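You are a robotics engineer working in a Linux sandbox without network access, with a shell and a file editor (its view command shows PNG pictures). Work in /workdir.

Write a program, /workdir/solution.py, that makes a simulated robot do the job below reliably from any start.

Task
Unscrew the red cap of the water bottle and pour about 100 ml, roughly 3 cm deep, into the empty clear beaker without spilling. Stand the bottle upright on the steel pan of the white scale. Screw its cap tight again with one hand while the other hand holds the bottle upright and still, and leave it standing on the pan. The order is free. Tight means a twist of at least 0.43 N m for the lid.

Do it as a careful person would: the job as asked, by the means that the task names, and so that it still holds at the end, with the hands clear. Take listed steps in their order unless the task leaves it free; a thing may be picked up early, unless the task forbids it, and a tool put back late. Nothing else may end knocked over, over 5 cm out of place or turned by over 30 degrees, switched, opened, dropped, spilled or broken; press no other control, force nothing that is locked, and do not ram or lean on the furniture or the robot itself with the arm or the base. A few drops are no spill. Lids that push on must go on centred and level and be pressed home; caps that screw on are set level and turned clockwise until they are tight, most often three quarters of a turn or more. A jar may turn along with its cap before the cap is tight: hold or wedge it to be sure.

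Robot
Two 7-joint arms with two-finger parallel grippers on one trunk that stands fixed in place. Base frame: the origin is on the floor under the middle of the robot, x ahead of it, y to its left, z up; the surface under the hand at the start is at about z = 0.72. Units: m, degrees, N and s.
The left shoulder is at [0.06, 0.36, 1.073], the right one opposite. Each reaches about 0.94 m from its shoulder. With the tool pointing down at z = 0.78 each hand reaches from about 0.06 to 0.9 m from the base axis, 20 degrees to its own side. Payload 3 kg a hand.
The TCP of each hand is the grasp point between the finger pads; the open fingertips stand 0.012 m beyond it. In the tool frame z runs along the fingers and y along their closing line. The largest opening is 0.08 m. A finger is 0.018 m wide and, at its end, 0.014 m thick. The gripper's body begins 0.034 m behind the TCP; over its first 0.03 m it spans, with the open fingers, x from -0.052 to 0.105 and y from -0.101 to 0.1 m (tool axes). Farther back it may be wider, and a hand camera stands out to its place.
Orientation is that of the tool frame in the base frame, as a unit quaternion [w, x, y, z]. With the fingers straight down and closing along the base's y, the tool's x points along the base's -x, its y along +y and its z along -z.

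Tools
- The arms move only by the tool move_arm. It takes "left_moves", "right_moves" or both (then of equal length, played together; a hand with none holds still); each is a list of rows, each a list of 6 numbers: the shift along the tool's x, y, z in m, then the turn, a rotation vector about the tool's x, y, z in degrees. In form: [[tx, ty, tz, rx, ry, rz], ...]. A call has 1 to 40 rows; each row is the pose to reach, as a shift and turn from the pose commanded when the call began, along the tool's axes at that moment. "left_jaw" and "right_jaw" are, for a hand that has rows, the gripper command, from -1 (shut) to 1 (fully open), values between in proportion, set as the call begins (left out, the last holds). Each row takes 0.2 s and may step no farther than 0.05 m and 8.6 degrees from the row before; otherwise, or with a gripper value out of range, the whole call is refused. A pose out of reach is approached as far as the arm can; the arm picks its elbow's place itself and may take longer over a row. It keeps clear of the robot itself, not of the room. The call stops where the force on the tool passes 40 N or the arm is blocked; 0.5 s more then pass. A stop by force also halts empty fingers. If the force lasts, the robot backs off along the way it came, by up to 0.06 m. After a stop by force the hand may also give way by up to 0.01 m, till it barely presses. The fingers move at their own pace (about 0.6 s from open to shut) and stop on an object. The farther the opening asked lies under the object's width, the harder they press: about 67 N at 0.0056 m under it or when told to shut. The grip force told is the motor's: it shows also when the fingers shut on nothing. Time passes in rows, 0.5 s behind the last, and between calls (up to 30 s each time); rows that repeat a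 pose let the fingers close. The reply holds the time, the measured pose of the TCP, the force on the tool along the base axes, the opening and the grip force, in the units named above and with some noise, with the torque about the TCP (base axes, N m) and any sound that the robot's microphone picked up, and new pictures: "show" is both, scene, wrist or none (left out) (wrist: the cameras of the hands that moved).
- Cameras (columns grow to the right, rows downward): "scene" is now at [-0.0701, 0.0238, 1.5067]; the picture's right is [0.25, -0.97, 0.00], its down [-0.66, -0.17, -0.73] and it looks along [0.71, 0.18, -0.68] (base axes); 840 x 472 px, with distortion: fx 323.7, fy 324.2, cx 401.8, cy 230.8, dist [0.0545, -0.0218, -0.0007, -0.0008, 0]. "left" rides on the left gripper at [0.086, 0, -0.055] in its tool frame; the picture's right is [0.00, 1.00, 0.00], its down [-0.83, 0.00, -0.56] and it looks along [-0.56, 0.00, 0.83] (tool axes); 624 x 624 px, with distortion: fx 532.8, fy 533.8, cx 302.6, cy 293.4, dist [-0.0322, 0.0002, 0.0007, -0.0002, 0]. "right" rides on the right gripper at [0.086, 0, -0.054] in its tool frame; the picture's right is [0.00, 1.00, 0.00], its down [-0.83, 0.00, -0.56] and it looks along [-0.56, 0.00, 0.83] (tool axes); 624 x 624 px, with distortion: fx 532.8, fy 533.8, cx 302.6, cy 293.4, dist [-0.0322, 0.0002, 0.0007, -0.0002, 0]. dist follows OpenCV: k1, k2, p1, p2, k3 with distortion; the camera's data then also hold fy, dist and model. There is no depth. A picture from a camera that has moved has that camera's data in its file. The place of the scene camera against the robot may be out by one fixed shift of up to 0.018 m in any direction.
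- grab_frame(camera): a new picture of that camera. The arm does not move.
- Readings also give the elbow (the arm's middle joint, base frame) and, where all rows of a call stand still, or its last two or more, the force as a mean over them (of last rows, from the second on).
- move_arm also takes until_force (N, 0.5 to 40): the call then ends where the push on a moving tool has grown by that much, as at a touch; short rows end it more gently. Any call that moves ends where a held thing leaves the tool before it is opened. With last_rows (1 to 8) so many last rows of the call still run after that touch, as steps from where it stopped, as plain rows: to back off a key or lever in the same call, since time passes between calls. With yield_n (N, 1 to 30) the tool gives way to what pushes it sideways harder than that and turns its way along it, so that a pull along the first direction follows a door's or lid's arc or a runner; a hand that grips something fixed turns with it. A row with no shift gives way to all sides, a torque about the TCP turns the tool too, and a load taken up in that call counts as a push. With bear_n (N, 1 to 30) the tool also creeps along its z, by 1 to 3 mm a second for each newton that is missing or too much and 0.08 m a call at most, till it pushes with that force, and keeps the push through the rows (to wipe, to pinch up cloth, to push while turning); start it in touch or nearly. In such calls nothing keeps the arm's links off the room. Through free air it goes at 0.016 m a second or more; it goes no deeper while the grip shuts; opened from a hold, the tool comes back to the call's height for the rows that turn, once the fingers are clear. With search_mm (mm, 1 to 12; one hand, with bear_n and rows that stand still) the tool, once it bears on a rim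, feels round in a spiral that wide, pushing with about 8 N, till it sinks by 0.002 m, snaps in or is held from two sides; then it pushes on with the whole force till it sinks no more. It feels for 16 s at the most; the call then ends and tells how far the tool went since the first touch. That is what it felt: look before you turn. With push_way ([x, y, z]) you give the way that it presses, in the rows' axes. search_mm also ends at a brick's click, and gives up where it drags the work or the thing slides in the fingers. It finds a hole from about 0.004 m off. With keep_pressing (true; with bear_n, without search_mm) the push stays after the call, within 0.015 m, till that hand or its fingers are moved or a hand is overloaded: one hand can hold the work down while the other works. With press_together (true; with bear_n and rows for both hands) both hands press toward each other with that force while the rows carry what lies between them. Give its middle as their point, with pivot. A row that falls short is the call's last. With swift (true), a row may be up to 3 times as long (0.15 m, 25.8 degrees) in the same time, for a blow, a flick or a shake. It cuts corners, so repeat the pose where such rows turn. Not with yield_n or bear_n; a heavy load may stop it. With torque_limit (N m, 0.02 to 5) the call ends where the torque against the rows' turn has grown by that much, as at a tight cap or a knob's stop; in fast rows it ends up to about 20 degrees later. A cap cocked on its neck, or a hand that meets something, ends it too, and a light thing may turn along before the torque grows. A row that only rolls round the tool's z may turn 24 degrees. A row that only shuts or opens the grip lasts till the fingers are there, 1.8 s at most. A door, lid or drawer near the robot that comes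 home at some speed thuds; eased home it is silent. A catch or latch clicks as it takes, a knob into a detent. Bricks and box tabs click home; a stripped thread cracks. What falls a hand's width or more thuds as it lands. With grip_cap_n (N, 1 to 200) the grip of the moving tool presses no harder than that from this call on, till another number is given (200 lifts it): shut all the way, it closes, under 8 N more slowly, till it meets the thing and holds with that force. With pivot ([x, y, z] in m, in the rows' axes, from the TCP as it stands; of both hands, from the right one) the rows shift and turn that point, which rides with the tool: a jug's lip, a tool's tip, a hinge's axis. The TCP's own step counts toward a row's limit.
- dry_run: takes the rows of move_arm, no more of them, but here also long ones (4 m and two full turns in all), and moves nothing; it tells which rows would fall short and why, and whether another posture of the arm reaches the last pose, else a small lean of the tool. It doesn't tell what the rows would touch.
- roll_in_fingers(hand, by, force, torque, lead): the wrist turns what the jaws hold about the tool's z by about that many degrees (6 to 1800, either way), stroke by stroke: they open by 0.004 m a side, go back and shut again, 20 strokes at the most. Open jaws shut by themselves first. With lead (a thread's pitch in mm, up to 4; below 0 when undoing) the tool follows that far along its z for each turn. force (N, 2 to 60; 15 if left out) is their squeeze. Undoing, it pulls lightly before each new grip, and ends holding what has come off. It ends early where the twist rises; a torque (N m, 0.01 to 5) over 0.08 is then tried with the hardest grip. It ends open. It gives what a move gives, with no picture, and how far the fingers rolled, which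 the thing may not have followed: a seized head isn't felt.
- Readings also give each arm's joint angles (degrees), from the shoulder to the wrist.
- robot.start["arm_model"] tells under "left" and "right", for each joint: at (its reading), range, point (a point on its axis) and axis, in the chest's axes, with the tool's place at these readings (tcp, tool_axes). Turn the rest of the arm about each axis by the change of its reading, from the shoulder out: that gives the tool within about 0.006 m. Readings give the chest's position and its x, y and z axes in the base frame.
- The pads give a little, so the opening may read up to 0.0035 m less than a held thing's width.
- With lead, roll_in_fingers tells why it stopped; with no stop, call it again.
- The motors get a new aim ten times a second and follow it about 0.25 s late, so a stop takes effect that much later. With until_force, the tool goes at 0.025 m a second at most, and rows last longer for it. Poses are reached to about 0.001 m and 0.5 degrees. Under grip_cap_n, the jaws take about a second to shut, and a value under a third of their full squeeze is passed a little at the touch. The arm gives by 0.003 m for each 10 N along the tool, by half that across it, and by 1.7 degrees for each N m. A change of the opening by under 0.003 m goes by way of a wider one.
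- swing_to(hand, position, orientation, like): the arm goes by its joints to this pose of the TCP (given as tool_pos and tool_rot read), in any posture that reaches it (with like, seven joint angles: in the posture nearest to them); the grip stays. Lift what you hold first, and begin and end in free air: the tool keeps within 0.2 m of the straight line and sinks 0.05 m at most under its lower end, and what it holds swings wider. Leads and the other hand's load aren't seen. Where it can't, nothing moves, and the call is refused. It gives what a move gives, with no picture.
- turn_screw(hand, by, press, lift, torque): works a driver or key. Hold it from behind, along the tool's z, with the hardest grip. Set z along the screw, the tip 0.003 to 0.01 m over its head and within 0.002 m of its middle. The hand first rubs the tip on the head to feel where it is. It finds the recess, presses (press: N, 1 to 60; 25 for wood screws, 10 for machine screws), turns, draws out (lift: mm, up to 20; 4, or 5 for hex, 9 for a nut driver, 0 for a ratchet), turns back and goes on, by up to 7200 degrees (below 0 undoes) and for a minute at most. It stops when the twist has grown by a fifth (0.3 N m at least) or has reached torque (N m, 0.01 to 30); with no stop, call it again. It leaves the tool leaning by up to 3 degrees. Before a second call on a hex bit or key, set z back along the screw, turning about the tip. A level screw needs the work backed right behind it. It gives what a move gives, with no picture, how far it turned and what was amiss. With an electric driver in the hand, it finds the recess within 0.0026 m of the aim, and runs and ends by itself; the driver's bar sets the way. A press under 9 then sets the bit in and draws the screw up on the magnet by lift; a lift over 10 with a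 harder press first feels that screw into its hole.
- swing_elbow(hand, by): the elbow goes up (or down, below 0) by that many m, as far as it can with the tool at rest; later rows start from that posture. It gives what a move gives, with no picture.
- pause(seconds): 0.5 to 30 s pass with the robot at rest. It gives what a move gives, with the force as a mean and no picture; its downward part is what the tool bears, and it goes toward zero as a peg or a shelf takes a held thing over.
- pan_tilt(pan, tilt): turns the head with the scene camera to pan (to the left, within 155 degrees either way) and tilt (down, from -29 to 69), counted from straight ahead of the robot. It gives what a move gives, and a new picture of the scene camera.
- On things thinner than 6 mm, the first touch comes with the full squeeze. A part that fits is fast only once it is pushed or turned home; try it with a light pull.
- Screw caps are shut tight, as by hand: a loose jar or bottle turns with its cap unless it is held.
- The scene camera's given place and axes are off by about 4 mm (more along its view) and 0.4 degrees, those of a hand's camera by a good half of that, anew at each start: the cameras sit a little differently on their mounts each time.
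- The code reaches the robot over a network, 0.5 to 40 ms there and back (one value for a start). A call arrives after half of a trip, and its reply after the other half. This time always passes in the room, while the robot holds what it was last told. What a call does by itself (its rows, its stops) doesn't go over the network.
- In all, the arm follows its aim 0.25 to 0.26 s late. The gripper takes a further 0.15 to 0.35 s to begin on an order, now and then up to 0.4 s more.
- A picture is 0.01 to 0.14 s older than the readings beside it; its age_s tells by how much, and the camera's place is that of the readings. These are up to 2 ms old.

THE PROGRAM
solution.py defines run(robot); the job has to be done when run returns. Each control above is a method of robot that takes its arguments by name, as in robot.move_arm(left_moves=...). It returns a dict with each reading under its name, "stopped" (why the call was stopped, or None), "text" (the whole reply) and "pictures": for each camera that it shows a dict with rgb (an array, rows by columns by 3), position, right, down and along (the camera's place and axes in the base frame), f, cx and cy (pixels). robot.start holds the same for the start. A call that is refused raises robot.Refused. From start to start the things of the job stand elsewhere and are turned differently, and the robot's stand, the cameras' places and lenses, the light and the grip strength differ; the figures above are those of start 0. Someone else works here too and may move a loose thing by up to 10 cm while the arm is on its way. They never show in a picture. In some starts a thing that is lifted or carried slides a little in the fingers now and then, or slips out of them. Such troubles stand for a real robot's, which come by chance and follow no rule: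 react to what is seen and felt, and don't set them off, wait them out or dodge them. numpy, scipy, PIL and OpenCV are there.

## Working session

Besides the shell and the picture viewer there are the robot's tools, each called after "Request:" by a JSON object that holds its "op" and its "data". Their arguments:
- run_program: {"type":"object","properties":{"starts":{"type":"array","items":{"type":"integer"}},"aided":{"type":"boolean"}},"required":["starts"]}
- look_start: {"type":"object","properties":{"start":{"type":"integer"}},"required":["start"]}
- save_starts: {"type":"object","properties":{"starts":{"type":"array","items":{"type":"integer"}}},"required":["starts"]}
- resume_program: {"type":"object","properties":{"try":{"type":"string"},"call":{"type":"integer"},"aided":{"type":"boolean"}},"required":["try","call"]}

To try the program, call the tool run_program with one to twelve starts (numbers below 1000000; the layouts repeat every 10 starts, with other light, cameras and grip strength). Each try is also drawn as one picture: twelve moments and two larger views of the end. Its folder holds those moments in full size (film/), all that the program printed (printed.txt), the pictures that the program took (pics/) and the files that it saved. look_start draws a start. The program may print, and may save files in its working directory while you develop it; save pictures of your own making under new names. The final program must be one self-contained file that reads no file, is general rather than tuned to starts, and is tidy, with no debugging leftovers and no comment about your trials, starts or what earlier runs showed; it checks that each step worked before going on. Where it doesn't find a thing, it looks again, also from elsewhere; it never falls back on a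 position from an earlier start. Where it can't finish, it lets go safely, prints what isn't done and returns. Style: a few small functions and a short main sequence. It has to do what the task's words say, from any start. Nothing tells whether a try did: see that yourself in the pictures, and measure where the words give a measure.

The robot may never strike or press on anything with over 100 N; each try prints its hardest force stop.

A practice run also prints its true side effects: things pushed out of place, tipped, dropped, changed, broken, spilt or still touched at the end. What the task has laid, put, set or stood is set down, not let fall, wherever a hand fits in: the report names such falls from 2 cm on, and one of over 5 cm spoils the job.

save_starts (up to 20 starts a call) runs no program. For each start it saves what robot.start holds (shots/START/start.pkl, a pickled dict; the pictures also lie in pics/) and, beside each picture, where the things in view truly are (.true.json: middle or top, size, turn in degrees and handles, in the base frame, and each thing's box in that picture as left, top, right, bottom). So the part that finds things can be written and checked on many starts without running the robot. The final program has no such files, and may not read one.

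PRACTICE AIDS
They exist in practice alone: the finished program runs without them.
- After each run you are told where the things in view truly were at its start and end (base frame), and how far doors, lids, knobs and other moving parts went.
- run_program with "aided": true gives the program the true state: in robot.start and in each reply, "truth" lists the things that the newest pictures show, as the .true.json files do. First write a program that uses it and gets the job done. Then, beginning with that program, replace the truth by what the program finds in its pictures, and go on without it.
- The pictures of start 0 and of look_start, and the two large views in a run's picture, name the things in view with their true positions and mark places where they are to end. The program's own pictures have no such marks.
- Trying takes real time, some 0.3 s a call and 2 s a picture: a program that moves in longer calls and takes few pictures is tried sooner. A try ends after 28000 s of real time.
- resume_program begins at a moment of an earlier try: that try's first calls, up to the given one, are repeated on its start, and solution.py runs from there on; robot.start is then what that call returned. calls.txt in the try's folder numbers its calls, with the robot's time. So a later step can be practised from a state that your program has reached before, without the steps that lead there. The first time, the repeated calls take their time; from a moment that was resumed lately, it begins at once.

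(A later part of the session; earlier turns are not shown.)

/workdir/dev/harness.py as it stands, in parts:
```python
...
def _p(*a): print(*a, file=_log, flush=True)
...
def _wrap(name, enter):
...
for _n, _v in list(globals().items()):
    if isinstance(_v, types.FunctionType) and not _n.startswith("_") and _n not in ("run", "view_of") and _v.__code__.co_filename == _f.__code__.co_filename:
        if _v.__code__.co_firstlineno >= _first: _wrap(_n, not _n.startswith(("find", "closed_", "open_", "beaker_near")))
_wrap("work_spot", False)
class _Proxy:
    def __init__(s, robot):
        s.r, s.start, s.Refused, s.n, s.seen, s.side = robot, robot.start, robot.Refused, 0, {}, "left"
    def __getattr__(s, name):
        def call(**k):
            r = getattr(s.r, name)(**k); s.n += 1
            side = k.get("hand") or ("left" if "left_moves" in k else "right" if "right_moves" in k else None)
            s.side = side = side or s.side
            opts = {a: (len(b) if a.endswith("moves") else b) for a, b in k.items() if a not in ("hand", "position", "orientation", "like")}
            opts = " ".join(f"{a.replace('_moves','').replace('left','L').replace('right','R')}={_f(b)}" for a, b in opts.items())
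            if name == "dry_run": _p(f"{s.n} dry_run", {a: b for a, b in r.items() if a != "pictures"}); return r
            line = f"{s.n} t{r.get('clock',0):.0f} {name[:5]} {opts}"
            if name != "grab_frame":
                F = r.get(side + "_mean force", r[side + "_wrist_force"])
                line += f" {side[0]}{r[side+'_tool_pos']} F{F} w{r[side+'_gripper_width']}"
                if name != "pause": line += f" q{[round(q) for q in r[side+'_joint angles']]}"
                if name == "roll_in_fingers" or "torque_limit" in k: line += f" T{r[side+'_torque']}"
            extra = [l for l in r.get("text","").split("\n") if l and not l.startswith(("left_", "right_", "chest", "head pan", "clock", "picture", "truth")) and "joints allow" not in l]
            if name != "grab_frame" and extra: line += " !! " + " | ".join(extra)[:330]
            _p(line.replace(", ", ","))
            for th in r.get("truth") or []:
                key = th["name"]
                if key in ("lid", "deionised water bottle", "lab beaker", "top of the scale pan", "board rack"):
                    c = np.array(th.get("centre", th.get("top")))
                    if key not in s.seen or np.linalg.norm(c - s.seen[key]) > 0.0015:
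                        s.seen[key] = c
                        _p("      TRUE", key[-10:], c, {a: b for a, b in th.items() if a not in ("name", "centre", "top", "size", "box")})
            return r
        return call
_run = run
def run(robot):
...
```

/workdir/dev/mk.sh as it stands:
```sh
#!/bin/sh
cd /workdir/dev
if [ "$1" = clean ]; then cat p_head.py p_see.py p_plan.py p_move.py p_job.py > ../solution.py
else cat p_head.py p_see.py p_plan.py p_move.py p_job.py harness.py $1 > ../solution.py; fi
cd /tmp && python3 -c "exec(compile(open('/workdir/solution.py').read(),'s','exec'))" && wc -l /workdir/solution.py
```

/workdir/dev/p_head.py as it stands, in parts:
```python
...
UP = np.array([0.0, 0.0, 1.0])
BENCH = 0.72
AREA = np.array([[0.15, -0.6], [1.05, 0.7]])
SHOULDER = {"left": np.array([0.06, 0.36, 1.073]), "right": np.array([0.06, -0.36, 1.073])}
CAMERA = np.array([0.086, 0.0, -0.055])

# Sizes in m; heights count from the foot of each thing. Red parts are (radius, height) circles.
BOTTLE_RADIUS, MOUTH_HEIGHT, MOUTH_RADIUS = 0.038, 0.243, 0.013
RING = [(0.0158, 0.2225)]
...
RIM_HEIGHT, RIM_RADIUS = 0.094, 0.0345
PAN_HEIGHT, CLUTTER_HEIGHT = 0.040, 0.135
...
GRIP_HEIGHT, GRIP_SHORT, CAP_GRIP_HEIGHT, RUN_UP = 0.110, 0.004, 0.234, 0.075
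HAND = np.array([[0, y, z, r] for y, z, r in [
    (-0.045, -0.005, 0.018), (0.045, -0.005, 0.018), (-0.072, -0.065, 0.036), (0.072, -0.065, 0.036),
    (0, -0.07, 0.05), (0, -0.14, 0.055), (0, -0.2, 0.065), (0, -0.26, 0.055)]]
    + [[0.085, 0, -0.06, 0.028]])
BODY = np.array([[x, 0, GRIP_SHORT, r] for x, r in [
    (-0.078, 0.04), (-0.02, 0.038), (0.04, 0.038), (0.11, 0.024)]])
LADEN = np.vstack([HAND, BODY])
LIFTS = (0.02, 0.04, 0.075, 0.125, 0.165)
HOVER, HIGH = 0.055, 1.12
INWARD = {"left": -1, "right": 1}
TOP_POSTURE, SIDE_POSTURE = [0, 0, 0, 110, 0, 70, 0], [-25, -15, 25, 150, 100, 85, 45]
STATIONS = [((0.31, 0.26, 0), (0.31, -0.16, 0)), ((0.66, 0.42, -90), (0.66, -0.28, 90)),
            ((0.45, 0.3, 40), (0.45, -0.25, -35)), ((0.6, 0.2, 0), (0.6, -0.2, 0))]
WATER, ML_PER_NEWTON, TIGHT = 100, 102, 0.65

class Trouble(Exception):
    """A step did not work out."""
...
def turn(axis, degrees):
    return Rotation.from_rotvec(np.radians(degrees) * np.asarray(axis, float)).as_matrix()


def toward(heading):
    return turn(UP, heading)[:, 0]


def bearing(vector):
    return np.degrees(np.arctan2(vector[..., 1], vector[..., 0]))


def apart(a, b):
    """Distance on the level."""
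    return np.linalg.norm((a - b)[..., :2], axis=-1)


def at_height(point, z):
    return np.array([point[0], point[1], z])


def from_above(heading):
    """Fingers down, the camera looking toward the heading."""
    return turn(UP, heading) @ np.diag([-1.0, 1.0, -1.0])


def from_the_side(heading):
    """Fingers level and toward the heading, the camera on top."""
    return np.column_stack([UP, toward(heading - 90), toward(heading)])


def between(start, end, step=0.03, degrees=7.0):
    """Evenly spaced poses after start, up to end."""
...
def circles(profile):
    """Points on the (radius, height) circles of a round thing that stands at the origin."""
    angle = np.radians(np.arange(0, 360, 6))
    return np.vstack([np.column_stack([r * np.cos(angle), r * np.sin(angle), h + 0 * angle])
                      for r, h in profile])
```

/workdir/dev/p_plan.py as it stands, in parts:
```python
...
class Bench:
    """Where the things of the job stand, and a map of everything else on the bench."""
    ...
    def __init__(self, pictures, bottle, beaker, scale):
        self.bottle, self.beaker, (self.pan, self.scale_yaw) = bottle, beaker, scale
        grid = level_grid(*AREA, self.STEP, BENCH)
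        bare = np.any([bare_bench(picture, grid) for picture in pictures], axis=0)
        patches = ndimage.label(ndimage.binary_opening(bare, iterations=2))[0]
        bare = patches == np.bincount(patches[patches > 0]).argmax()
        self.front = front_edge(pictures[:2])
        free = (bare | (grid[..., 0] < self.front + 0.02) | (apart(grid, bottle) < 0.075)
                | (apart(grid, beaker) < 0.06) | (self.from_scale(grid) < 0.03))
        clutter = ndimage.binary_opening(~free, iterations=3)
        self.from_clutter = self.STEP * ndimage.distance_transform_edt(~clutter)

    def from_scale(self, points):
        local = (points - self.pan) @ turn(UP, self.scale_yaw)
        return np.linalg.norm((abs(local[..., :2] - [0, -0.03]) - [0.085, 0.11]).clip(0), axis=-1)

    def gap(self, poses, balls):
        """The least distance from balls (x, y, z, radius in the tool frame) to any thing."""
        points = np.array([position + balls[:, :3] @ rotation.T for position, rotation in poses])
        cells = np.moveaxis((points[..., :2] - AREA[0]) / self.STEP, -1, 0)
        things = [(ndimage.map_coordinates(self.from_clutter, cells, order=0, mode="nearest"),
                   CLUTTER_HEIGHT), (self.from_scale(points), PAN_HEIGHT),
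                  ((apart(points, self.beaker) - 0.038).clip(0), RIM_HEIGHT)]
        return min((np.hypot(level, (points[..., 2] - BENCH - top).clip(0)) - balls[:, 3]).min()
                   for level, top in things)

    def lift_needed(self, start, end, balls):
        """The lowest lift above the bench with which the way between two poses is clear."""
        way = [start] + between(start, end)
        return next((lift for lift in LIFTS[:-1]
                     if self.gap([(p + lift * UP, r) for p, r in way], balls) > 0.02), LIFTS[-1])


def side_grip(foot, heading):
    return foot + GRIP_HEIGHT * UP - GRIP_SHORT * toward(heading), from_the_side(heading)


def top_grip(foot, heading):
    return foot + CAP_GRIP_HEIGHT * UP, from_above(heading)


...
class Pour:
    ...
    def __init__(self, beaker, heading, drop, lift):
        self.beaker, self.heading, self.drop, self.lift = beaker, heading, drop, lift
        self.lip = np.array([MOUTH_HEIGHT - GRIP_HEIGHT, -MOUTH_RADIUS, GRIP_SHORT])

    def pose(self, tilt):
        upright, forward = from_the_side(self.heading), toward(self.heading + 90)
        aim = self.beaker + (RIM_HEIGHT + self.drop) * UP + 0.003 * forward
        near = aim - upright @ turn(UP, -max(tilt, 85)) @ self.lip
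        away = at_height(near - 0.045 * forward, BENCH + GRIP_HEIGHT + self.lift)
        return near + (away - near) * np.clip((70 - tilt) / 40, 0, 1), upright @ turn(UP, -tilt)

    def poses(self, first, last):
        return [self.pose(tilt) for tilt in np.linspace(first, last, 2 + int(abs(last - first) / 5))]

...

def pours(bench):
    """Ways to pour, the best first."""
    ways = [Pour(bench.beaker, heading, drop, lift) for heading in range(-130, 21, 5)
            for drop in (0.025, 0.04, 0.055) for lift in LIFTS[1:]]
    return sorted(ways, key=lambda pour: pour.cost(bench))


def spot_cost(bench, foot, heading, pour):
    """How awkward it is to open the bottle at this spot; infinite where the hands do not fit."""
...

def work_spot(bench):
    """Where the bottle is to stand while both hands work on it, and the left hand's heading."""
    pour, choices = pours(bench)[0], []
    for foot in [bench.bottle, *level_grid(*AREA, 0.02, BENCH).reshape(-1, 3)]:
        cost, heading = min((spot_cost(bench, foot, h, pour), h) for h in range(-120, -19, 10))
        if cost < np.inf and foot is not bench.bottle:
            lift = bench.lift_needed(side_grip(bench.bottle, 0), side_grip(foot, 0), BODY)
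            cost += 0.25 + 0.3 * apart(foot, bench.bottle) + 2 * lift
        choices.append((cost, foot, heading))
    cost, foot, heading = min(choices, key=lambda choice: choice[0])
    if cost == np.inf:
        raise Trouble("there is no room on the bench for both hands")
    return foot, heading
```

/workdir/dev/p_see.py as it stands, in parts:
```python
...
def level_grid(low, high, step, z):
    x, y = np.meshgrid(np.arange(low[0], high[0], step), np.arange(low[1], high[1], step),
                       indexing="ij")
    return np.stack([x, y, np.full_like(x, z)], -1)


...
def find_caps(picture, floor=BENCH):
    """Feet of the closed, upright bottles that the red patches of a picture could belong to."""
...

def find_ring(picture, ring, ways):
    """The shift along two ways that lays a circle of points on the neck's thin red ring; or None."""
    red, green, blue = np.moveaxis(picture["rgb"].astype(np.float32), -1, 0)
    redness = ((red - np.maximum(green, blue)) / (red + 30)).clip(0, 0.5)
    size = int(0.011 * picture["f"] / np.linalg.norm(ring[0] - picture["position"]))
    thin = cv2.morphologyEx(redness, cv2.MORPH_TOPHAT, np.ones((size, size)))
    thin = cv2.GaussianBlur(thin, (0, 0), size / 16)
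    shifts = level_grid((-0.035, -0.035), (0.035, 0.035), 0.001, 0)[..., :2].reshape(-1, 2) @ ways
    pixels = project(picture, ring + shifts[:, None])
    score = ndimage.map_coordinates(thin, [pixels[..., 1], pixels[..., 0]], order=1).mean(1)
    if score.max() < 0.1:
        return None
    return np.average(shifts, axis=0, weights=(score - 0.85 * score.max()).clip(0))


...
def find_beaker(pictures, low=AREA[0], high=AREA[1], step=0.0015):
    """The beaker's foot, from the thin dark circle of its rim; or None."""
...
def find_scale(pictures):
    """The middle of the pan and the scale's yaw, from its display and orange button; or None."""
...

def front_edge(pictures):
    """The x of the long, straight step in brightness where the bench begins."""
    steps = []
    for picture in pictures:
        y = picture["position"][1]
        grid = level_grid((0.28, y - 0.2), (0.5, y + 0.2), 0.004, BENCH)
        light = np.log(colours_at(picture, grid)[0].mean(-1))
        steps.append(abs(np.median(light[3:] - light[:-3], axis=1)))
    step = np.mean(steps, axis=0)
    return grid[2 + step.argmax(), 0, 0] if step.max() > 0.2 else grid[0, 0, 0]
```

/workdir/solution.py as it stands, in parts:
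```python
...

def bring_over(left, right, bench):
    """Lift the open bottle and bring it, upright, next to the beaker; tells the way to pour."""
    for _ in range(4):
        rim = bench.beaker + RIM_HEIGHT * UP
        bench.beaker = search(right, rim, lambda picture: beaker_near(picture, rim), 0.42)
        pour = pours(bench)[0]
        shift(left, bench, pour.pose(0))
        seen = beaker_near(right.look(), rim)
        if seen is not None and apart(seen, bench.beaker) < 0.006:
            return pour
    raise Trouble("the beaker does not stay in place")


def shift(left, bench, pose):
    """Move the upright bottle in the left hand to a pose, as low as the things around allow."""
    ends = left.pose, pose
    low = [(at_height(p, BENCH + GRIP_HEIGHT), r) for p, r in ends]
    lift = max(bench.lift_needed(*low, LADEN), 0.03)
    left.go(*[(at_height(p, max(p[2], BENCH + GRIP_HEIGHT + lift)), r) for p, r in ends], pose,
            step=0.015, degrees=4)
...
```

```bash
cd /workdir/dev; mkdir -p old; cp p_*.py harness.py old/
python3 - <<'E'
import re
s=open('p_head.py').read()
s=s.replace('BOTTLE_RADIUS, MOUTH_HEIGHT, MOUTH_RADIUS = 0.038, 0.243, 0.013','MOUTH_HEIGHT, MOUTH_RADIUS = 0.243, 0.013')
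s=s.replace('''LADEN = np.vstack([HAND, BODY])
''','''LADEN = np.vstack([HAND, BODY])
HANGING = np.array([[0, 0, 0.202, 0.04], [0, 0, 0.15, 0.038], [0, 0, 0.1, 0.038]])
''')
s=s.replace("WATER, ML_PER_NEWTON, TIGHT = 100, 102, 0.65","WATER, ML_PER_NEWTON, ML_PER_DEGREE, TIGHT = 100, 102, 30, 0.65")
open('p_head.py','w').write(s.rstrip('\n')+'\n')

s=open('p_see.py').read()
s=s.replace('''def find_ring(picture, ring, ways):''','''def find_ring(picture, ring, ways, reach):''')
s=s.replace('''    shifts = level_grid((-0.035, -0.035), (0.035, 0.035), 0.001, 0)[..., :2].reshape(-1, 2) @ ways
''','''    grid = level_grid((-reach, -reach), (reach, reach), min(reach / 35, 0.002), 0)
    shifts = grid[..., :2].reshape(-1, 2) @ ways
''')
s=s.replace('\n\n\n\ndef front_edge','\n\n\ndef front_edge')
open('p_see.py','w').write('\n'+s)

s=open('p_plan.py').read()
s=s.replace('''        self.bottle, self.beaker, (self.pan, self.scale_yaw) = bottle, beaker, scale
''','''        self.bottle, self.beaker, (self.pan, self.scale_yaw) = bottle, beaker, scale
        self.bottle_open, self.full_weight = False, None
''')
s=s.replace('''    def gap(self, poses, balls):''','''    def ground(self, point):
        """The place under a point, on the bench or on the scale."""
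        return at_height(point, BENCH + (PAN_HEIGHT if self.from_scale(point) == 0 else 0))

    def gap(self, poses, balls):''')
s=s.replace('''        self.lip = np.array([MOUTH_HEIGHT - GRIP_HEIGHT, -MOUTH_RADIUS, GRIP_SHORT])

    def pose(self, tilt):
        upright, forward = from_the_side(self.heading), toward(self.heading + 90)
        aim = self.beaker + (RIM_HEIGHT + self.drop) * UP + 0.003 * forward
        near = aim - upright @ turn(UP, -max(tilt, 85)) @ self.lip
        away = at_height(near - 0.045 * forward, BENCH + GRIP_HEIGHT + self.lift)
''','''        self.lip = np.array([MOUTH_HEIGHT - GRIP_HEIGHT, -MOUTH_RADIUS, GRIP_SHORT])
        self.upright, self.forward = from_the_side(heading), toward(heading + 90)
        self.aim = beaker + (RIM_HEIGHT + drop) * UP + 0.003 * self.forward

    def pose(self, tilt):
        near = self.aim - self.upright @ turn(UP, -max(tilt, 85)) @ self.lip
        away = at_height(near - 0.045 * self.forward, BENCH + MOUTH_HEIGHT - self.lip[0] + self.lift)
''')
s=s.replace("0, 1), upright @ turn(UP, -tilt)","0, 1), self.upright @ turn(UP, -tilt)")
s=s.replace("self.beaker, self.heading, self.drop, self.lift = beaker, heading, drop, lift","self.heading, self.drop, self.lift = heading, drop, lift")
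s=s.replace('''def pours(bench):
    """Ways to pour, the best first."""
''','''def best_pour(bench):
''').replace("return sorted(ways, key=lambda pour: pour.cost(bench))","return min(ways, key=lambda pour: pour.cost(bench))")
i=s.index('def work_spot')
s=s[:i]+'''def work_spot(bench):
    """Where the bottle is to stand while both hands work on it, and the left hand's heading."""
    pour, choices = best_pour(bench), []
    elsewhere = [] if bench.bottle_open else level_grid(*AREA, 0.02, BENCH).reshape(-1, 3)
    for foot in [bench.bottle, *elsewhere]:
        cost, heading = min((spot_cost(bench, foot, h, pour), h) for h in range(-120, -19, 10))
        if cost < np.inf and foot is not bench.bottle:
            lift = bench.lift_needed(top_grip(bench.bottle, 0), top_grip(foot, 0), HANGING)
            cost += 0.25 + 0.3 * apart(foot, bench.bottle) + 2 * lift
        choices.append((cost, foot, heading))
    cost, foot, heading = min(choices, key=lambda choice: choice[0])
    if cost == np.inf:
        raise Trouble("there is no room on the bench for both hands")
    return foot, heading


def places(bench, side):
    """Places on the bench that a hand reaches from above."""
    grid = level_grid((bench.front + 0.045, -0.4), (0.8, 0.4), 0.04, BENCH).reshape(-1, 3)
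    return grid[abs(apart(grid, SHOULDER[side]) - 0.52) < 0.22]


def detour(bench, side, target):
    """The place by way of which the hanging bottle keeps lowest on its way to a target."""
    def cost(place):
        ends = [top_grip(at_height(end, BENCH), 0) for end in (bench.bottle, target)]
        return sum(apart(place, end[0]) * (0.03 + bench.lift_needed(top_grip(place, 0), end, HANGING))
                   for end in ends)
    return min([at_height(target, BENCH), *places(bench, side)], key=cost)
'''
open('p_plan.py','w').write(s)
E
cat > p_move.py <<'E'


# ---------------------------------------------------------------- moving

class Hand:
    """One arm with its gripper and camera. Both hands share the newest readings."""

    def __init__(self, robot, side, readings):
        self.robot, self.side, self.readings = robot, side, readings
        self.hang = None  # while the hand bears the bottle: how far its foot is under the TCP

    def __getitem__(self, name):
        return self.readings[f"{self.side}_{name}"]

    @property
    def pose(self):
        rotation = Rotation.from_quat(np.roll(self["tool_rot"], -1))
        return np.array(self["tool_pos"]), rotation.as_matrix()

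    @property
    def sideways(self):
        return self.pose[1][2, 2] > -0.5

    @property
    def tilt(self):
        """How far a bottle that is held from the side leans."""
        return np.degrees(np.arccos(np.clip(self.pose[1][2, 0], -1, 1)))

    def outward(self, point):
        return bearing(point - SHOULDER[self.side])

    def above(self, foot, twist=0):
        """The grip from above on the cap of a bottle, with an easy turn of the wrist."""
        return top_grip(foot, self.outward(foot) + 35 * INWARD[self.side] + twist)

    def misses(self, pose):
        return np.linalg.norm(self.pose[0] - pose[0])

    def holds(self, width):
        return self["grip_force"] > 5 and abs(self["gripper_width"] - width) < 0.007

    def do(self, control, **arguments):
        """Use a control of the robot; tells why it stopped, or None."""
        try:
            self.readings.update(getattr(self.robot, control)(**arguments))
        except self.robot.Refused as refusal:
            raise Trouble(f"a move of the {self.side} arm was refused: {refusal}") from refusal
        return self.readings["stopped"]

    def play(self, rows, **options):
        return self.do("move_arm", **{f"{self.side}_moves": np.array(rows, float).tolist()}, **options)

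    def rows(self, poses):
        position, rotation = self.pose
        return [[*(p - position) @ rotation,
                 *Rotation.from_matrix(rotation.T @ r).as_rotvec(degrees=True)] for p, r in poses]

    def go(self, *poses, step=0.035, degrees=7.0):
        """Move through the poses in free air, as far as the arm reaches."""
        way = [pose for start, end in zip([self.pose, *poses], poses)
               for pose in between(start, end, step, degrees)]
        for first in range(0, len(way), 24):
            part = way[first:first + 24]
            stopped = self.play(self.rows(part + part[-1:] * 2))
            if stopped:
                raise Trouble(f"the {self.side} arm was stopped: {stopped}")
            if self.misses(part[-1]) > 0.01:
                break

    def settle(self, pose):
        """Move to a pose and correct what is missing."""
        for _ in range(3):
            if self.misses(pose) > 0.001:
                self.go(pose, step=0.02)
        if self.misses(pose) > 0.004:
            raise Trouble(f"the {self.side} arm does not reach far enough")

    def touches(self, pose, force, step=0.005):
        """Move slowly toward a pose; True if something was met on the way."""
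        way = between(self.pose, pose, max(step, self.misses(pose) / 36))
        return self.play(self.rows(way + [pose]), until_force=force) is not None

    def rise(self, z):
        position, rotation = self.pose
        if position[2] < z - 0.005:
            self.go((at_height(position, z), rotation))

    def travel(self, pose):
        """Go to a pose by way of a height that clears the bottle, unwinding the wrist if need be."""
        z = max(min(pose[0][2], HIGH), self.pose[0][2])
        roll = -45 - self["joint angles"][6]
        if abs(roll) > 95:
            self.rise(z)
            self.play([[0, 0, 0, 0, 0, a] for a in np.linspace(0, roll, 3 + int(abs(roll) / 15))[1:]])
        self.go((at_height(self.pose[0], z), self.pose[1]), (at_height(pose[0], z), pose[1]), pose)

    def swing(self, pose, posture):
        self.rise(HIGH)
        quaternion = np.roll(Rotation.from_matrix(pose[1]).as_quat(), 1)
        self.do("swing_to", hand=self.side, position=pose[0].tolist(),
                orientation=quaternion.tolist(), like=posture)

    def park(self):
        pose = np.array([0.36, -0.52 * INWARD[self.side], HIGH]), from_above(0)
        if self.sideways:
            self.swing(pose, TOP_POSTURE)
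        elif self.misses(pose) > 0.02:
            self.travel(pose)

    def jaws(self, width, force=200):
        """Ask for an opening and wait for the fingers."""
        self.play([[0] * 6] * (4 if width else 9), grip_cap_n=force,
                  **{f"{self.side}_jaw": width / 0.04 - 1})

    def load(self, seconds):
        """The weight that the hand bears, in N."""
        self.do("pause", seconds=seconds)
        return -self["mean force"][2]

    def look(self):
        return self.robot.grab_frame(camera=self.side)["pictures"][self.side]
E
cat > p_job.py <<'E'


# ---------------------------------------------------------------- looking for things

def survey(left, right):
    """Look over the bench from several sides until the bottle, beaker and scale are found."""
    pictures = []
    for stations in STATIONS:
        for hand, (x, y, heading) in zip((left, right), stations):
            hand.travel((np.array([x, y, 1.22]), from_above(heading)))
            pictures.append(hand.look())
        if len(pictures) >= 4:
            bottles = [foot for picture in pictures for foot in find_caps(picture)]
            beaker, scale = find_beaker(pictures), find_scale(pictures[::-1])
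            if bottles and beaker is not None and scale:
                return Bench(pictures, np.median(bottles, axis=0), beaker, scale)
    raise Trouble("the bottle, the beaker or the scale is not to be seen")


def search(hand, name, target, distance, find):
    """Look down at a target, if need be from other sides, until find(picture) gives something."""
    for twist, farther in (30, 0), (65, 0), (-10, 0), (45, 0.1), (-45, 0.1):
        rotation = from_above(hand.outward(target) + INWARD[hand.side] * twist) @ turn([0, 1, 0], -8)
        hand.travel((target - rotation @ (CAMERA + (distance + farther) * CAMERA_AXIS), rotation))
        found = find(hand.look())
        if found is not None:
            return found
    raise Trouble(f"the {name} is no longer to be seen")


def find_bottle(picture, bench, reach):
    """The bottle's foot near its last known place, from the cap or else the neck's ring; or None."""
    if bench.bottle_open:
        shift = find_ring(picture, bench.bottle + circles(RING), np.eye(3)[:2], reach)
        return None if shift is None else bench.bottle + shift
    feet = [foot for foot in find_caps(picture, bench.bottle[2]) if apart(foot, bench.bottle) < reach]
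    return min(feet, key=lambda foot: apart(foot, bench.bottle), default=None)


def beaker_near(picture, guess):
    return find_beaker([picture], guess - 0.17, guess + 0.17, 0.001)


def find_lip(picture, pose, lip):
    """Where the bottle's lip is in the tool frame, from the red ring behind it."""
    ring = circles(RING)[:, [2, 0, 1]] + lip + [-MOUTH_HEIGHT, MOUTH_RADIUS, 0]
    shift = find_ring(picture, pose[0] + ring @ pose[1].T, pose[1].T[[0, 2]], 0.035)
    if shift is None:
        raise Trouble("the bottle's mouth is not to be seen")
    return lip + shift @ pose[1]


def measure_bottle(hand, bench):
    """Place the bottle by two close views whose camera errors cancel; the hand ends above it."""
    for _ in range(3):
        feet, turns = [], []
        for twist in -45, 45:
            hand.travel(hand.above(bench.bottle + HOVER * UP, twist))
            feet.append(find_bottle(hand.look(), bench, 0.025))
            turns.append(hand.pose[1][:2, :2])
        if all(foot is not None for foot in feet):
            error = np.linalg.solve(turns[0] - turns[1], (feet[0] - feet[1])[:2])
            if np.linalg.norm(error) < 0.009:
                bench.bottle = feet[0] - [*turns[0] @ error, 0]
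                return
        bench.bottle = search(hand, "upright bottle", bench.bottle + 0.23 * UP, 0.3,
                              lambda picture: find_bottle(picture, bench, 0.16))
    raise Trouble("the bottle's neck cannot be made out")


# ---------------------------------------------------------------- handling the bottle

def grip_cap(hand, foot):
    """Close the fingers on the cap from above."""
    hand.go(hand.above(foot + 0.03 * UP))
    if hand.touches(hand.above(foot), 5):
        raise Trouble("the fingers do not get round the cap")
    hand.settle(hand.above(foot))
    hand.jaws(0, force=22)
    if not hand.holds(CAP_WIDTH):
        raise Trouble("the fingers missed the cap")


def grip_body(left, foot, heading):
    """Close the left hand round the bottle, softly enough not to crush it."""
    position, rotation = side_grip(foot, heading)
    behind = (position - left.pose[0]) @ toward(heading)
    left.settle((position - behind * toward(heading), rotation))
    if behind > 0.005 and left.touches((position, rotation), 3):
        raise Trouble("the fingers do not get round the bottle")
    left.settle((position, rotation))
    left.jaws(0, force=35)
    if not left.holds(BODY_WIDTH):
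        raise Trouble("the fingers missed the bottle")


def move_bottle(hand, bench, *poses):
    """Take the upright bottle over the poses, each leg as low as the things around allow."""
    balls, height, least = (LADEN, GRIP_HEIGHT, 0.04) if hand.sideways else (HANGING, CAP_GRIP_HEIGHT, 0)
    way = []
    for leg in zip([hand.pose, *poses], poses):
        lift = bench.lift_needed(*[(at_height(p, BENCH + height), r) for p, r in leg], balls)
        way += [(at_height(p, BENCH + hand.hang + max(lift, least)), r) for p, r in leg]
    hand.go(*way, step=0.017, degrees=4)
    if hand.misses(way[-1]) > 0.006 or hand["gripper_width"] < 0.02:
        raise Trouble("the bottle did not get there")


def set_down(hand, bench):
    """Lower the bottle until it stands, and open the fingers."""
    position, rotation = hand.pose
    if not hand.touches((at_height(position, BENCH + hand.hang - 0.012), rotation), 3, step=0.003):
        raise Trouble("the bottle finds nothing to stand on")
    foot = position + GRIP_SHORT * rotation[:, 2]
    raised = hand.pose[0][2] - hand.hang > BENCH + PAN_HEIGHT / 2
    bench.bottle, hand.hang = bench.ground(foot) if raised else at_height(foot, BENCH), None
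    hand.jaws(0.08 if hand.sideways else 0.07)


def put_back(hand, bench):
    """Stand the bottle where it was taken up."""
    pose = side_grip(bench.bottle, bench.heading) if hand.sideways else hand.above(bench.bottle)
    move_bottle(hand, bench, pose)
    set_down(hand, bench)


def carry(left, right, bench, target):
    """Take the closed bottle by its cap, with the nearer hand, and stand it at the target."""
    ends = np.array([bench.bottle, target])
    hand, other = sorted((left, right), key=lambda each: apart(ends, SHOULDER[each.side]).max())
    other.park()
    measure_bottle(hand, bench)
    by_way_of = detour(bench, hand.side, target)
    grip_cap(hand, bench.bottle)
    hand.hang = CAP_GRIP_HEIGHT
    move_bottle(hand, bench, hand.above(by_way_of), hand.above(target))
    set_down(hand, bench)
    hand.rise(bench.bottle[2] + CAP_GRIP_HEIGHT + HOVER)


def come_beside(left, right, bench):
    """Have the bottle stand where both hands reach it, and bring the open left hand beside it."""
    spot, bench.heading = work_spot(bench)
    if spot is not bench.bottle:
        carry(left, right, bench, spot)
    right.park()
    position, rotation = side_grip(bench.bottle - RUN_UP * toward(bench.heading), bench.heading)
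    left.swing((at_height(position, HIGH), rotation), SIDE_POSTURE)
    left.jaws(0.08)
    left.go((at_height(position, 1.04), rotation))
    if find_bottle(left.look(), bench, 0.015) is None:
        left.park()
        measure_bottle(min(left, right, key=lambda h: apart(bench.bottle, SHOULDER[h.side])), bench)
        raise Trouble("the bottle has been moved")
    left.go((position, rotation), step=0.025)


def take_hold(left, right, bench):
    """Hold the standing bottle with the left hand; the right hand ends above it."""
    if not left.sideways:
        come_beside(left, right, bench)
    expected = bench.bottle
    measure_bottle(right, bench)
    if apart(bench.bottle, expected) > 0.02:
        raise Trouble("the bottle has been moved")
    grip_body(left, bench.bottle, bench.heading)


def let_go(left, right, bench):
    """Stand the bottle down and take the hands off it; a loose cap stays in the right hand."""
    for hand in left, right:
        if hand.hang and hand["gripper_width"] < 0.02:
            bench.bottle, hand.hang = bench.ground(hand.pose[0]), None
        if hand.hang:
            put_back(hand, bench)
    for hand in right, left:
        if hand["gripper_width"] < 0.069 + 0.008 * hand.sideways and (hand is left or not bench.bottle_open):
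            hand.jaws(0.08 if hand.sideways else 0.07)
        position, rotation = hand.pose
        if hand.sideways and position[2] < 1.0:
            back = np.clip(RUN_UP - (bench.bottle - position) @ rotation[:, 2], 0, RUN_UP)
            hand.go((position - back * rotation[:, 2], rotation), step=0.015)
        hand.park()


# ---------------------------------------------------------------- the cap

def twist(right, by, torque, until):
    """Turn the cap until the robot reports the given end; tells the degrees that it took."""
    rolled = 0
    for _ in range(3):
        right.do("roll_in_fingers", hand="right", by=by, force=40, torque=torque, lead=3 * by / abs(by))
        rolled += right.readings["fingers rolled"]
        if until in right.readings["text"]:
            return rolled
    raise Trouble(f"the cap does not turn as it should: {right.readings['stopped']}")


def unscrew(right, bench):
    grip_cap(right, bench.bottle)
    twist(right, -900, 2, "come off")
    bench.bottle_open = True
    right.rise(BENCH + CAP_GRIP_HEIGHT + HOVER)


def seat_cap(right, bench):
    """Lower the cap over the neck, feeling round for it if it meets the rim."""
    measure_bottle(right, bench)
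    if not right.holds(CAP_WIDTH):
        raise Trouble("the cap has left the hand")
    right.settle(right.above(bench.bottle + 0.028 * UP))
    right.touches(right.above(bench.bottle - 0.004 * UP), 4, step=0.003)
    if right.pose[0][2] > BENCH + CAP_GRIP_HEIGHT + 0.008:
        right.play([[0] * 6] * 3, bear_n=6, search_mm=5)
    if right.pose[0][2] > BENCH + CAP_GRIP_HEIGHT + 0.013:
        raise Trouble("the cap does not go over the neck")
    bench.bottle_open = False


def lay_cap_down(right, bench):
    """Leave the loose cap on the freest place of the bench."""
    def room(place):
        return min(bench.gap([top_grip(place, 0)], HANGING), apart(place, bench.bottle) - 0.12)
    position, rotation = right.above(max(places(bench, "right"), key=room))
    right.travel((at_height(position, BENCH + 0.05), rotation))
    right.touches((at_height(position, BENCH), rotation), 3, step=0.003)
    right.jaws(0.05)
    right.park()


# ---------------------------------------------------------------- pouring

def check_beaker(picture, bench, must_show):
    seen = beaker_near(picture, bench.beaker)
    if must_show if seen is None else apart(seen, bench.beaker) > 0.007:
        raise Trouble("the beaker has been moved")


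def tip(left, pour, tilt):
    """Tip the bottle on about its lip, in small steps at the end, as the wrist moves by jerks."""
    for _ in range(15):
        if left.tilt > tilt - 0.2:
            return
        position, rotation = left.pose
        astray = (pour.aim - position) @ rotation - pour.lip
        row = [*astray * (np.linalg.norm(astray) > 0.003), 0, 0, -max(tilt - left.tilt - 0.5, 0.25)]
        if left.play(np.outer([1 / 3, 2 / 3, 1], row), pivot=pour.lip.tolist()):
            break
    raise Trouble("the bottle cannot be tipped far enough")


def meter_out(left, right, bench, pour):
    """Tip the bottle bit by bit until it is lighter by the water wanted."""
    pour.lip = find_lip(right.look(), left.pose, pour.lip)
    left.settle(pour.pose(left.tilt + 2))
    for _ in range(20):
        picture = right.look()
        check_beaker(picture, bench, False)
        pour.lip = find_lip(picture, left.pose, pour.lip)
        tip(left, pour, left.tilt + np.clip((WATER - bench.poured) / ML_PER_DEGREE, 0.3, 2.3))
        left.load(2.5)
        bench.poured = ML_PER_NEWTON * (bench.full_weight - left.load(5 if bench.poured < 15 else 10))
        if bench.poured > WATER - 9:
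            return
    raise Trouble("too little water comes out")


# ---------------------------------------------------------------- the job

def open_the_bottle(left, right, bench):
    take_hold(left, right, bench)
    unscrew(right, bench)


def pour_the_water(left, right, bench):
    if bench.poured > WATER - 9:
        return
    if not left.holds(BODY_WIDTH):
        take_hold(left, right, bench)
    bench.beaker = search(right, "beaker", bench.beaker + RIM_HEIGHT * UP, 0.42,
                          lambda picture: beaker_near(picture, bench.beaker))
    pour, left.hang = best_pour(bench), GRIP_HEIGHT
    move_bottle(left, bench, pour.pose(0))
    left.settle(pour.pose(0))
    weight = left.load(12)
    if not 1.5 < weight < 8:
        raise Trouble("the bottle does not hang free in the hand")
    bench.full_weight = bench.full_weight or weight
    check_beaker(right.look(), bench, True)
    try:
        left.go(*pour.poses(0, np.interp(weight, [3.4, 5.0], [85, 60])), step=0.015, degrees=5.5)
        meter_out(left, right, bench, pour)
    finally:
        left.go(*pour.poses(left.tilt, 0), step=0.015, degrees=5.5)
        left.hang = MOUTH_HEIGHT - pour.lip[0]
    put_back(left, bench)


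def close_the_bottle(left, right, bench):
    take_hold(left, right, bench)
    if not bench.bottle_open:
        unscrew(right, bench)
    seat_cap(right, bench)
    if twist(right, 900, TIGHT, "rose to the torque") < 120:
        raise Trouble("the cap jams on the neck")
    right.jaws(0.07)
    let_go(left, right, bench)


def stand_it_on_the_pan(left, right, bench):
    for _ in range(4):
        (bench.pan, bench.scale_yaw), picture = search(
            right, "scale", bench.pan + 0.12 * UP, 0.42,
            lambda picture: (scale := find_scale([picture])) and (scale, picture))
        foot = find_bottle(picture, bench, 0.015) if bench.bottle[2] > BENCH else None
        if foot is not None and apart(foot, bench.pan) < 0.04:
            return right.park()
        nearer = np.clip(apart(bench.pan, SHOULDER["right"]) - 0.76, 0, 0.03)
        carry(left, right, bench, bench.pan - nearer * toward(right.outward(bench.pan)))
        left.park()
    raise Trouble("the bottle does not stay on the pan")


def persist(step, left, right, bench):
    """Do a step; after trouble, stand the bottle down and begin the step again."""
    for tries_left in 3, 2, 1, 0:
        try:
            return step(left, right, bench)
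        except Trouble as trouble:
            print(f"While trying to {step.__name__.replace('_', ' ')}: {trouble}.")
            let_go(left, right, bench)
    if bench.bottle_open and right.holds(CAP_WIDTH):
        lay_cap_down(right, bench)
    raise Trouble("four tries failed")


def run(robot):
    readings = dict(robot.start)
    left, right = Hand(robot, "left", readings), Hand(robot, "right", readings)
    steps = [open_the_bottle, pour_the_water, close_the_bottle, stand_it_on_the_pan]
    try:
        bench = survey(left, right)
        while steps:
            persist(steps[0], left, right, bench)
            steps.pop(0)
        print(f"Done, with {bench.poured:.0f} ml poured by weight.")
    except Trouble as trouble:
        print(f"Not done ({trouble}):", ", ".join(step.__name__.replace("_", " ") for step in steps))
E
python3 - <<'E'
s=open('/workdir/dev/p_head.py').read()
s=s.replace("CAMERA = np.array([0.086, 0.0, -0.055])","CAMERA, CAMERA_AXIS = np.array([0.086, 0.0, -0.055]), np.array([-0.56, 0.0, 0.83])")
s=s.replace("MOUTH_HEIGHT, MOUTH_RADIUS = 0.243, 0.013","BODY_WIDTH, CAP_WIDTH, MOUTH_HEIGHT, MOUTH_RADIUS = 0.068, 0.034, 0.243, 0.013")
open('/workdir/dev/p_head.py','w').write(s)
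s=open('/workdir/dev/p_plan.py').read()
s=s.replace("self.bottle_open, self.full_weight = False, None","self.bottle_open, self.heading, self.full_weight, self.poured = False, None, None, 0.0")
open('/workdir/dev/p_plan.py','w').write(s)
E
./mk.sh clean
```

```text
861 /workdir/solution.py
```

```bash
cd /workdir/dev; python3 - <<'E'
def sub(s,a,b):
    assert s.count(a)==1,(a,s.count(a))
    return s.replace(a,b)
s=open('p_head.py').read()
s=sub(s,"ML_PER_DEGREE, TIGHT = 100, 102, 30,","ML_PER_DEGREE, TIGHT = 100, 102, 32,")
open('p_head.py','w').write(s)

s=open('p_plan.py').read()
s=sub(s,'def work_spot(bench):','def work_spot(bench, within=np.inf):')
s=sub(s,'''    elsewhere = [] if bench.bottle_open else level_grid(*AREA, 0.02, BENCH).reshape(-1, 3)
    for foot in [bench.bottle, *elsewhere]:
''','''    grid = level_grid(*AREA, 0.02, BENCH).reshape(-1, 3)
    for foot in [bench.bottle, *grid[apart(grid, bench.bottle) < within]]:
''')
open('p_plan.py','w').write(s)

s=open('p_move.py').read()
s=sub(s,'''    def jaws(self, width, force=200):
        """Ask for an opening and wait for the fingers."""
        self.play([[0] * 6] * (4 if width else 9), grip_cap_n=force,
                  **{f"{self.side}_jaw": width / 0.04 - 1})
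''','''    def open(self):
        if self["gripper_width"] < 0.078:
            self.play([[0] * 6] * 4, grip_cap_n=200, **{f"{self.side}_jaw": 1})

    def shut(self, force):
        self.play([[0] * 6] * 9, grip_cap_n=force, **{f"{self.side}_jaw": -1})
''')
open('p_move.py','w').write(s)

s=open('p_job.py').read()
s=sub(s,"hand.jaws(0, force=22)","hand.shut(22)")
s=sub(s,"left.jaws(0, force=35)","left.shut(35)")
s=sub(s,'''hand.hang = bench.ground(foot) if raised else at_height(foot, BENCH), None
    hand.jaws(0.08 if hand.sideways else 0.07)''','''hand.hang = bench.ground(foot) if raised else at_height(foot, BENCH), None
    hand.open()''')
s=sub(s,"    left.jaws(0.08)\n    left.go((at_height(position, 1.04)","    left.go((at_height(position, 1.04)")
s=sub(s,"    right.jaws(0.05)\n","    right.open()\n")
s=sub(s,"    right.jaws(0.07)\n","")
s=sub(s,'''        if hand["gripper_width"] < 0.069 + 0.008 * hand.sideways and (hand is left or not bench.bottle_open):
            hand.jaws(0.08 if hand.sideways else 0.07)
        position, rotation = hand.pose
        if hand.sideways and position[2] < 1.0:
            back = np.clip(RUN_UP - (bench.bottle - position) @ rotation[:, 2], 0, RUN_UP)
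            hand.go((position - back * rotation[:, 2], rotation), step=0.015)
''','''        if not (bench.bottle_open and hand.holds(CAP_WIDTH)):
            hand.open()
        position, rotation = hand.pose
        back = RUN_UP - apart(position, bench.bottle)
        if hand.sideways and back > 0.01:
            hand.go((position - back * rotation[:, 2], rotation), step=0.015)
''')
s=sub(s,'''        way += [(at_height(p, BENCH + hand.hang + max(lift, least)), r) for p, r in leg]
''','''        start, end = [(at_height(p, BENCH + hand.hang + max(lift, least)), r) for p, r in leg]
        way += [start, start, end]
''')
s=sub(s,'''    """Stand the bottle where it was taken up."""
''','''    """Stand the bottle where it was taken up, or elsewhere if that place is no longer free."""
    if hand.sideways and bench.gap([side_grip(bench.bottle, bench.heading)], LADEN) < 0.005:
        bench.bottle, bench.heading = work_spot(bench)
''')
s=sub(s,'''    spot, bench.heading = work_spot(bench)
    if spot is not bench.bottle:
''','''    spot, bench.heading = work_spot(bench, 0.015 if bench.bottle_open else np.inf)
    if apart(spot, bench.bottle) > 0.015:
''')
i=s.index('def check_beaker'); j=s.index('def tip(')
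s=s[:i]+'''def bring_over(left, right, bench):
    """Lift the open bottle, bring it next to the beaker and weigh it; tells the way to pour."""
    for _ in range(3):
        bench.beaker = search(right, "beaker", bench.beaker + RIM_HEIGHT * UP, 0.42,
                              lambda picture: beaker_near(picture, bench.beaker))
        pour, left.hang = best_pour(bench), GRIP_HEIGHT
        move_bottle(left, bench, pour.pose(0))
        left.settle(pour.pose(0))
        weight = left.load(12)
        if not 1.5 < weight < 8:
            raise Trouble("the bottle does not hang free in the hand")
        bench.full_weight = bench.full_weight or weight
        seen = beaker_near(right.look(), bench.beaker)
        if seen is not None and apart(seen, bench.beaker) < 0.007:
            return pour
    raise Trouble("the beaker does not stay in place")


'''+s[j:]
s=sub(s,'''        check_beaker(picture, bench, False)
''','''        seen = beaker_near(picture, bench.beaker)
        if seen is not None and apart(seen, bench.beaker) > 0.007:
            bench.beaker = seen
            raise Trouble("the beaker has been moved")
''')
i=s.index('''    bench.beaker = search(right, "beaker", bench.beaker + RIM_HEIGHT * UP, 0.42,
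                          lambda'''); j=s.index('    try:\n        left.go(*pour.poses(0')
s=s[:i]+'    pour = bring_over(left, right, bench)\n'+s[j:]
s=sub(s,"left.go(*pour.poses(0, np.interp(weight, [3.4, 5.0], [85, 60])), step=0.015, degrees=5.5)","brink = np.interp(bench.full_weight, [3.4, 5.0], [85, 60])\n        left.go(*pour.poses(0, brink), step=0.015, degrees=5.5)")
s=sub(s,'''        (bench.pan, bench.scale_yaw), picture = search(
            right, "scale", bench.pan + 0.12 * UP, 0.42,
            lambda picture: (scale := find_scale([picture])) and (scale, picture))
        foot = find_bottle(picture, bench, 0.015) if bench.bottle[2] > BENCH else None
        if foot is not None and apart(foot, bench.pan) < 0.04:
            return right.park()
        nearer = np.clip(apart(bench.pan, SHOULDER["right"]) - 0.76, 0, 0.03)
''','''        bench.pan, bench.scale_yaw = search(right, "scale", bench.pan + 0.12 * UP, 0.42,
                                            lambda picture: find_scale([picture]))
        foot = find_bottle(right.look(), bench, 0.02) if bench.bottle[2] > BENCH else None
        if foot is not None and apart(foot, bench.pan) < 0.036:
            return right.park()
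        nearer = np.clip(apart(bench.pan, SHOULDER["right"]) - 0.76, 0, 0.025)
''')
open('p_job.py','w').write(s)

s=open('harness.py').read()
s=s.replace('''_n not in ("run", "view_of")''','''_n not in ("run",)''').replace('''_wrap("work_spot", False)''','''_wrap("work_spot", False); _wrap("detour", False)''')
s=s.replace('''            r = getattr(s.r, name)(**k); s.n += 1
''','''            r = getattr(s.r, name)(**k); s.n += 1; s.last = r if name != "grab_frame" else s.last
            if name == "roll_in_fingers" and "fingers rolled" not in r:
                _p("NO KEY", list(r)); r["fingers rolled"] = float(re.search(r"fingers rolled: (\\S+)", r["text"]).group(1))
''').replace('''robot.Refused, 0, {}, "left"''','''robot.Refused, 0, {}, "left"; s.last = robot.start''')
s=s.replace('''w{r[side+'_gripper_width']}"''','''w{r[side+'_gripper_width']}/{r[side+'_grip_force']:.0f}"
                if "pivot" in k or name == "pause": line += f" tilt{Hand(None, side, r).tilt:.2f}"''')
s=s.replace('''{a: b for a, b in th.items() if a not in ("name", "centre", "top", "size", "box")})''','''th.get("yaw"), th.get("tilt"))''')
s=s.replace('''"top of the scale pan", "board rack"):''','''"top of the scale pan"):''')
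s=s.replace('''                    if key not in s.seen or''','''                    s.seen.setdefault("now", {})[key] = c
                    if key not in s.seen or''')
i=s.index('_run = run')
s=s[:i]+'''def print(*a, _print=print, **k):
    _print(*a, **k)
    if not k: _print("PRINT", *a, file=_log, flush=True)
_run = run
def _after(px):
    c = px.seen.get("now", {}).get("lab beaker")
    if c is None: return
    right = Hand(px, "right", dict(px.last)); left = Hand(px, "left", right.readings)
    hand = left
    rot = from_above(hand.outward(c) - 0) @ turn([0, 1, 0], -30)
    target = at_height(c, BENCH + 0.04)
    pose = target - rot @ (CAMERA + 0.33 * CAMERA_AXIS), rot
    hand.travel(pose); pic = hand.look()
    import pickle; pickle.dump((pic, c), open("beaker.pkl", "wb"))
def run(robot):
    px = _Proxy(robot)
    try: _run(px)
    except Exception: _p(traceback.format_exc()); raise
    try: _after(px)
    except Exception: _p(traceback.format_exc())
'''
open('harness.py','w').write(s)
E
./mk.sh; grep -n jaws p_*.py; grep -h "w 0.03" ../runs/007_start0/printed.txt | cut -c1-200 | head -5; cat harness.py | head -40
```

```text
953 /workdir/solution.py
 t 355.1 right [0.5483, 0.2137, 0.9941] F [0.17, -0.23, 0.17] T [-0.01, 0.01, -0.01] w 0.0334 65.1 q [26.0, 49.6, 39.2, 64.6, -29.6, 75.3, 17.3] stop None
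 t 358.5 right [0.5486, 0.2145, 0.9774] F [0.43, -1.08, 2.81] T [-0.03, -0.06, -0.03] w 0.0334 65.4 q [26.1, 50.1, 38.5, 65.9, -29.8, 73.4, 17.7] stop None


# ================================================================ development harness
import functools, traceback
np.set_printoptions(precision=4, suppress=True, linewidth=200)
_log = open("log.txt", "w")
def _p(*a): print(*a, file=_log, flush=True)
def _f(x):
    if isinstance(x, np.ndarray): return str(x.round(4)) if x.size < 5 else "arr"
    if isinstance(x, (tuple, list)): return "(" + ",".join(map(_f, x[:3])) + ")"
    if isinstance(x, Pour): return f"Pour(h={x.heading},drop={x.drop},lift={x.lift})"
    if isinstance(x, Hand): return x.side
    if isinstance(x, (float, np.floating)): return f"{x:.4g}"
    if isinstance(x, (int, str, type(None))): return str(x)
    return "."
def _wrap(name, enter):
    fn = globals()[name]
    @functools.wraps(fn)
    def w(*a, **k):
        if enter: _p(">>", name, *[_f(x) for x in a if _f(x) != "."])
        r = fn(*a, **k)
        if r is not None or not enter: _p("<<", name, _f(r))
        return r
    globals()[name] = w
import types, re
_first = survey.__code__.co_firstlineno
for _n, _v in list(globals().items()):
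    if isinstance(_v, types.FunctionType) and not _n.startswith("_") and _n not in ("run",) and _v.__code__.co_filename == _f.__code__.co_filename:
        if _v.__code__.co_firstlineno >= _first: _wrap(_n, not _n.startswith(("find", "closed_", "open_", "beaker_near")))
_wrap("work_spot", False); _wrap("detour", False)
class _Proxy:
    def __init__(s, robot):
        s.r, s.start, s.Refused, s.n, s.seen, s.side = robot, robot.start, robot.Refused, 0, {}, "left"; s.last = robot.start
    def __getattr__(s, name):
        def call(**k):
            r = getattr(s.r, name)(**k); s.n += 1; s.last = r if name != "grab_frame" else s.last
            if name == "roll_in_fingers" and "fingers rolled" not in r:
                _p("NO KEY", list(r)); r["fingers rolled"] = float(re.search(r"fingers rolled: (\S+)", r["text"]).group(1))
            side = k.get("hand") or ("left" if "left_moves" in k else "right" if "right_moves" in k else None)
            s.side = side = side or s.side
```

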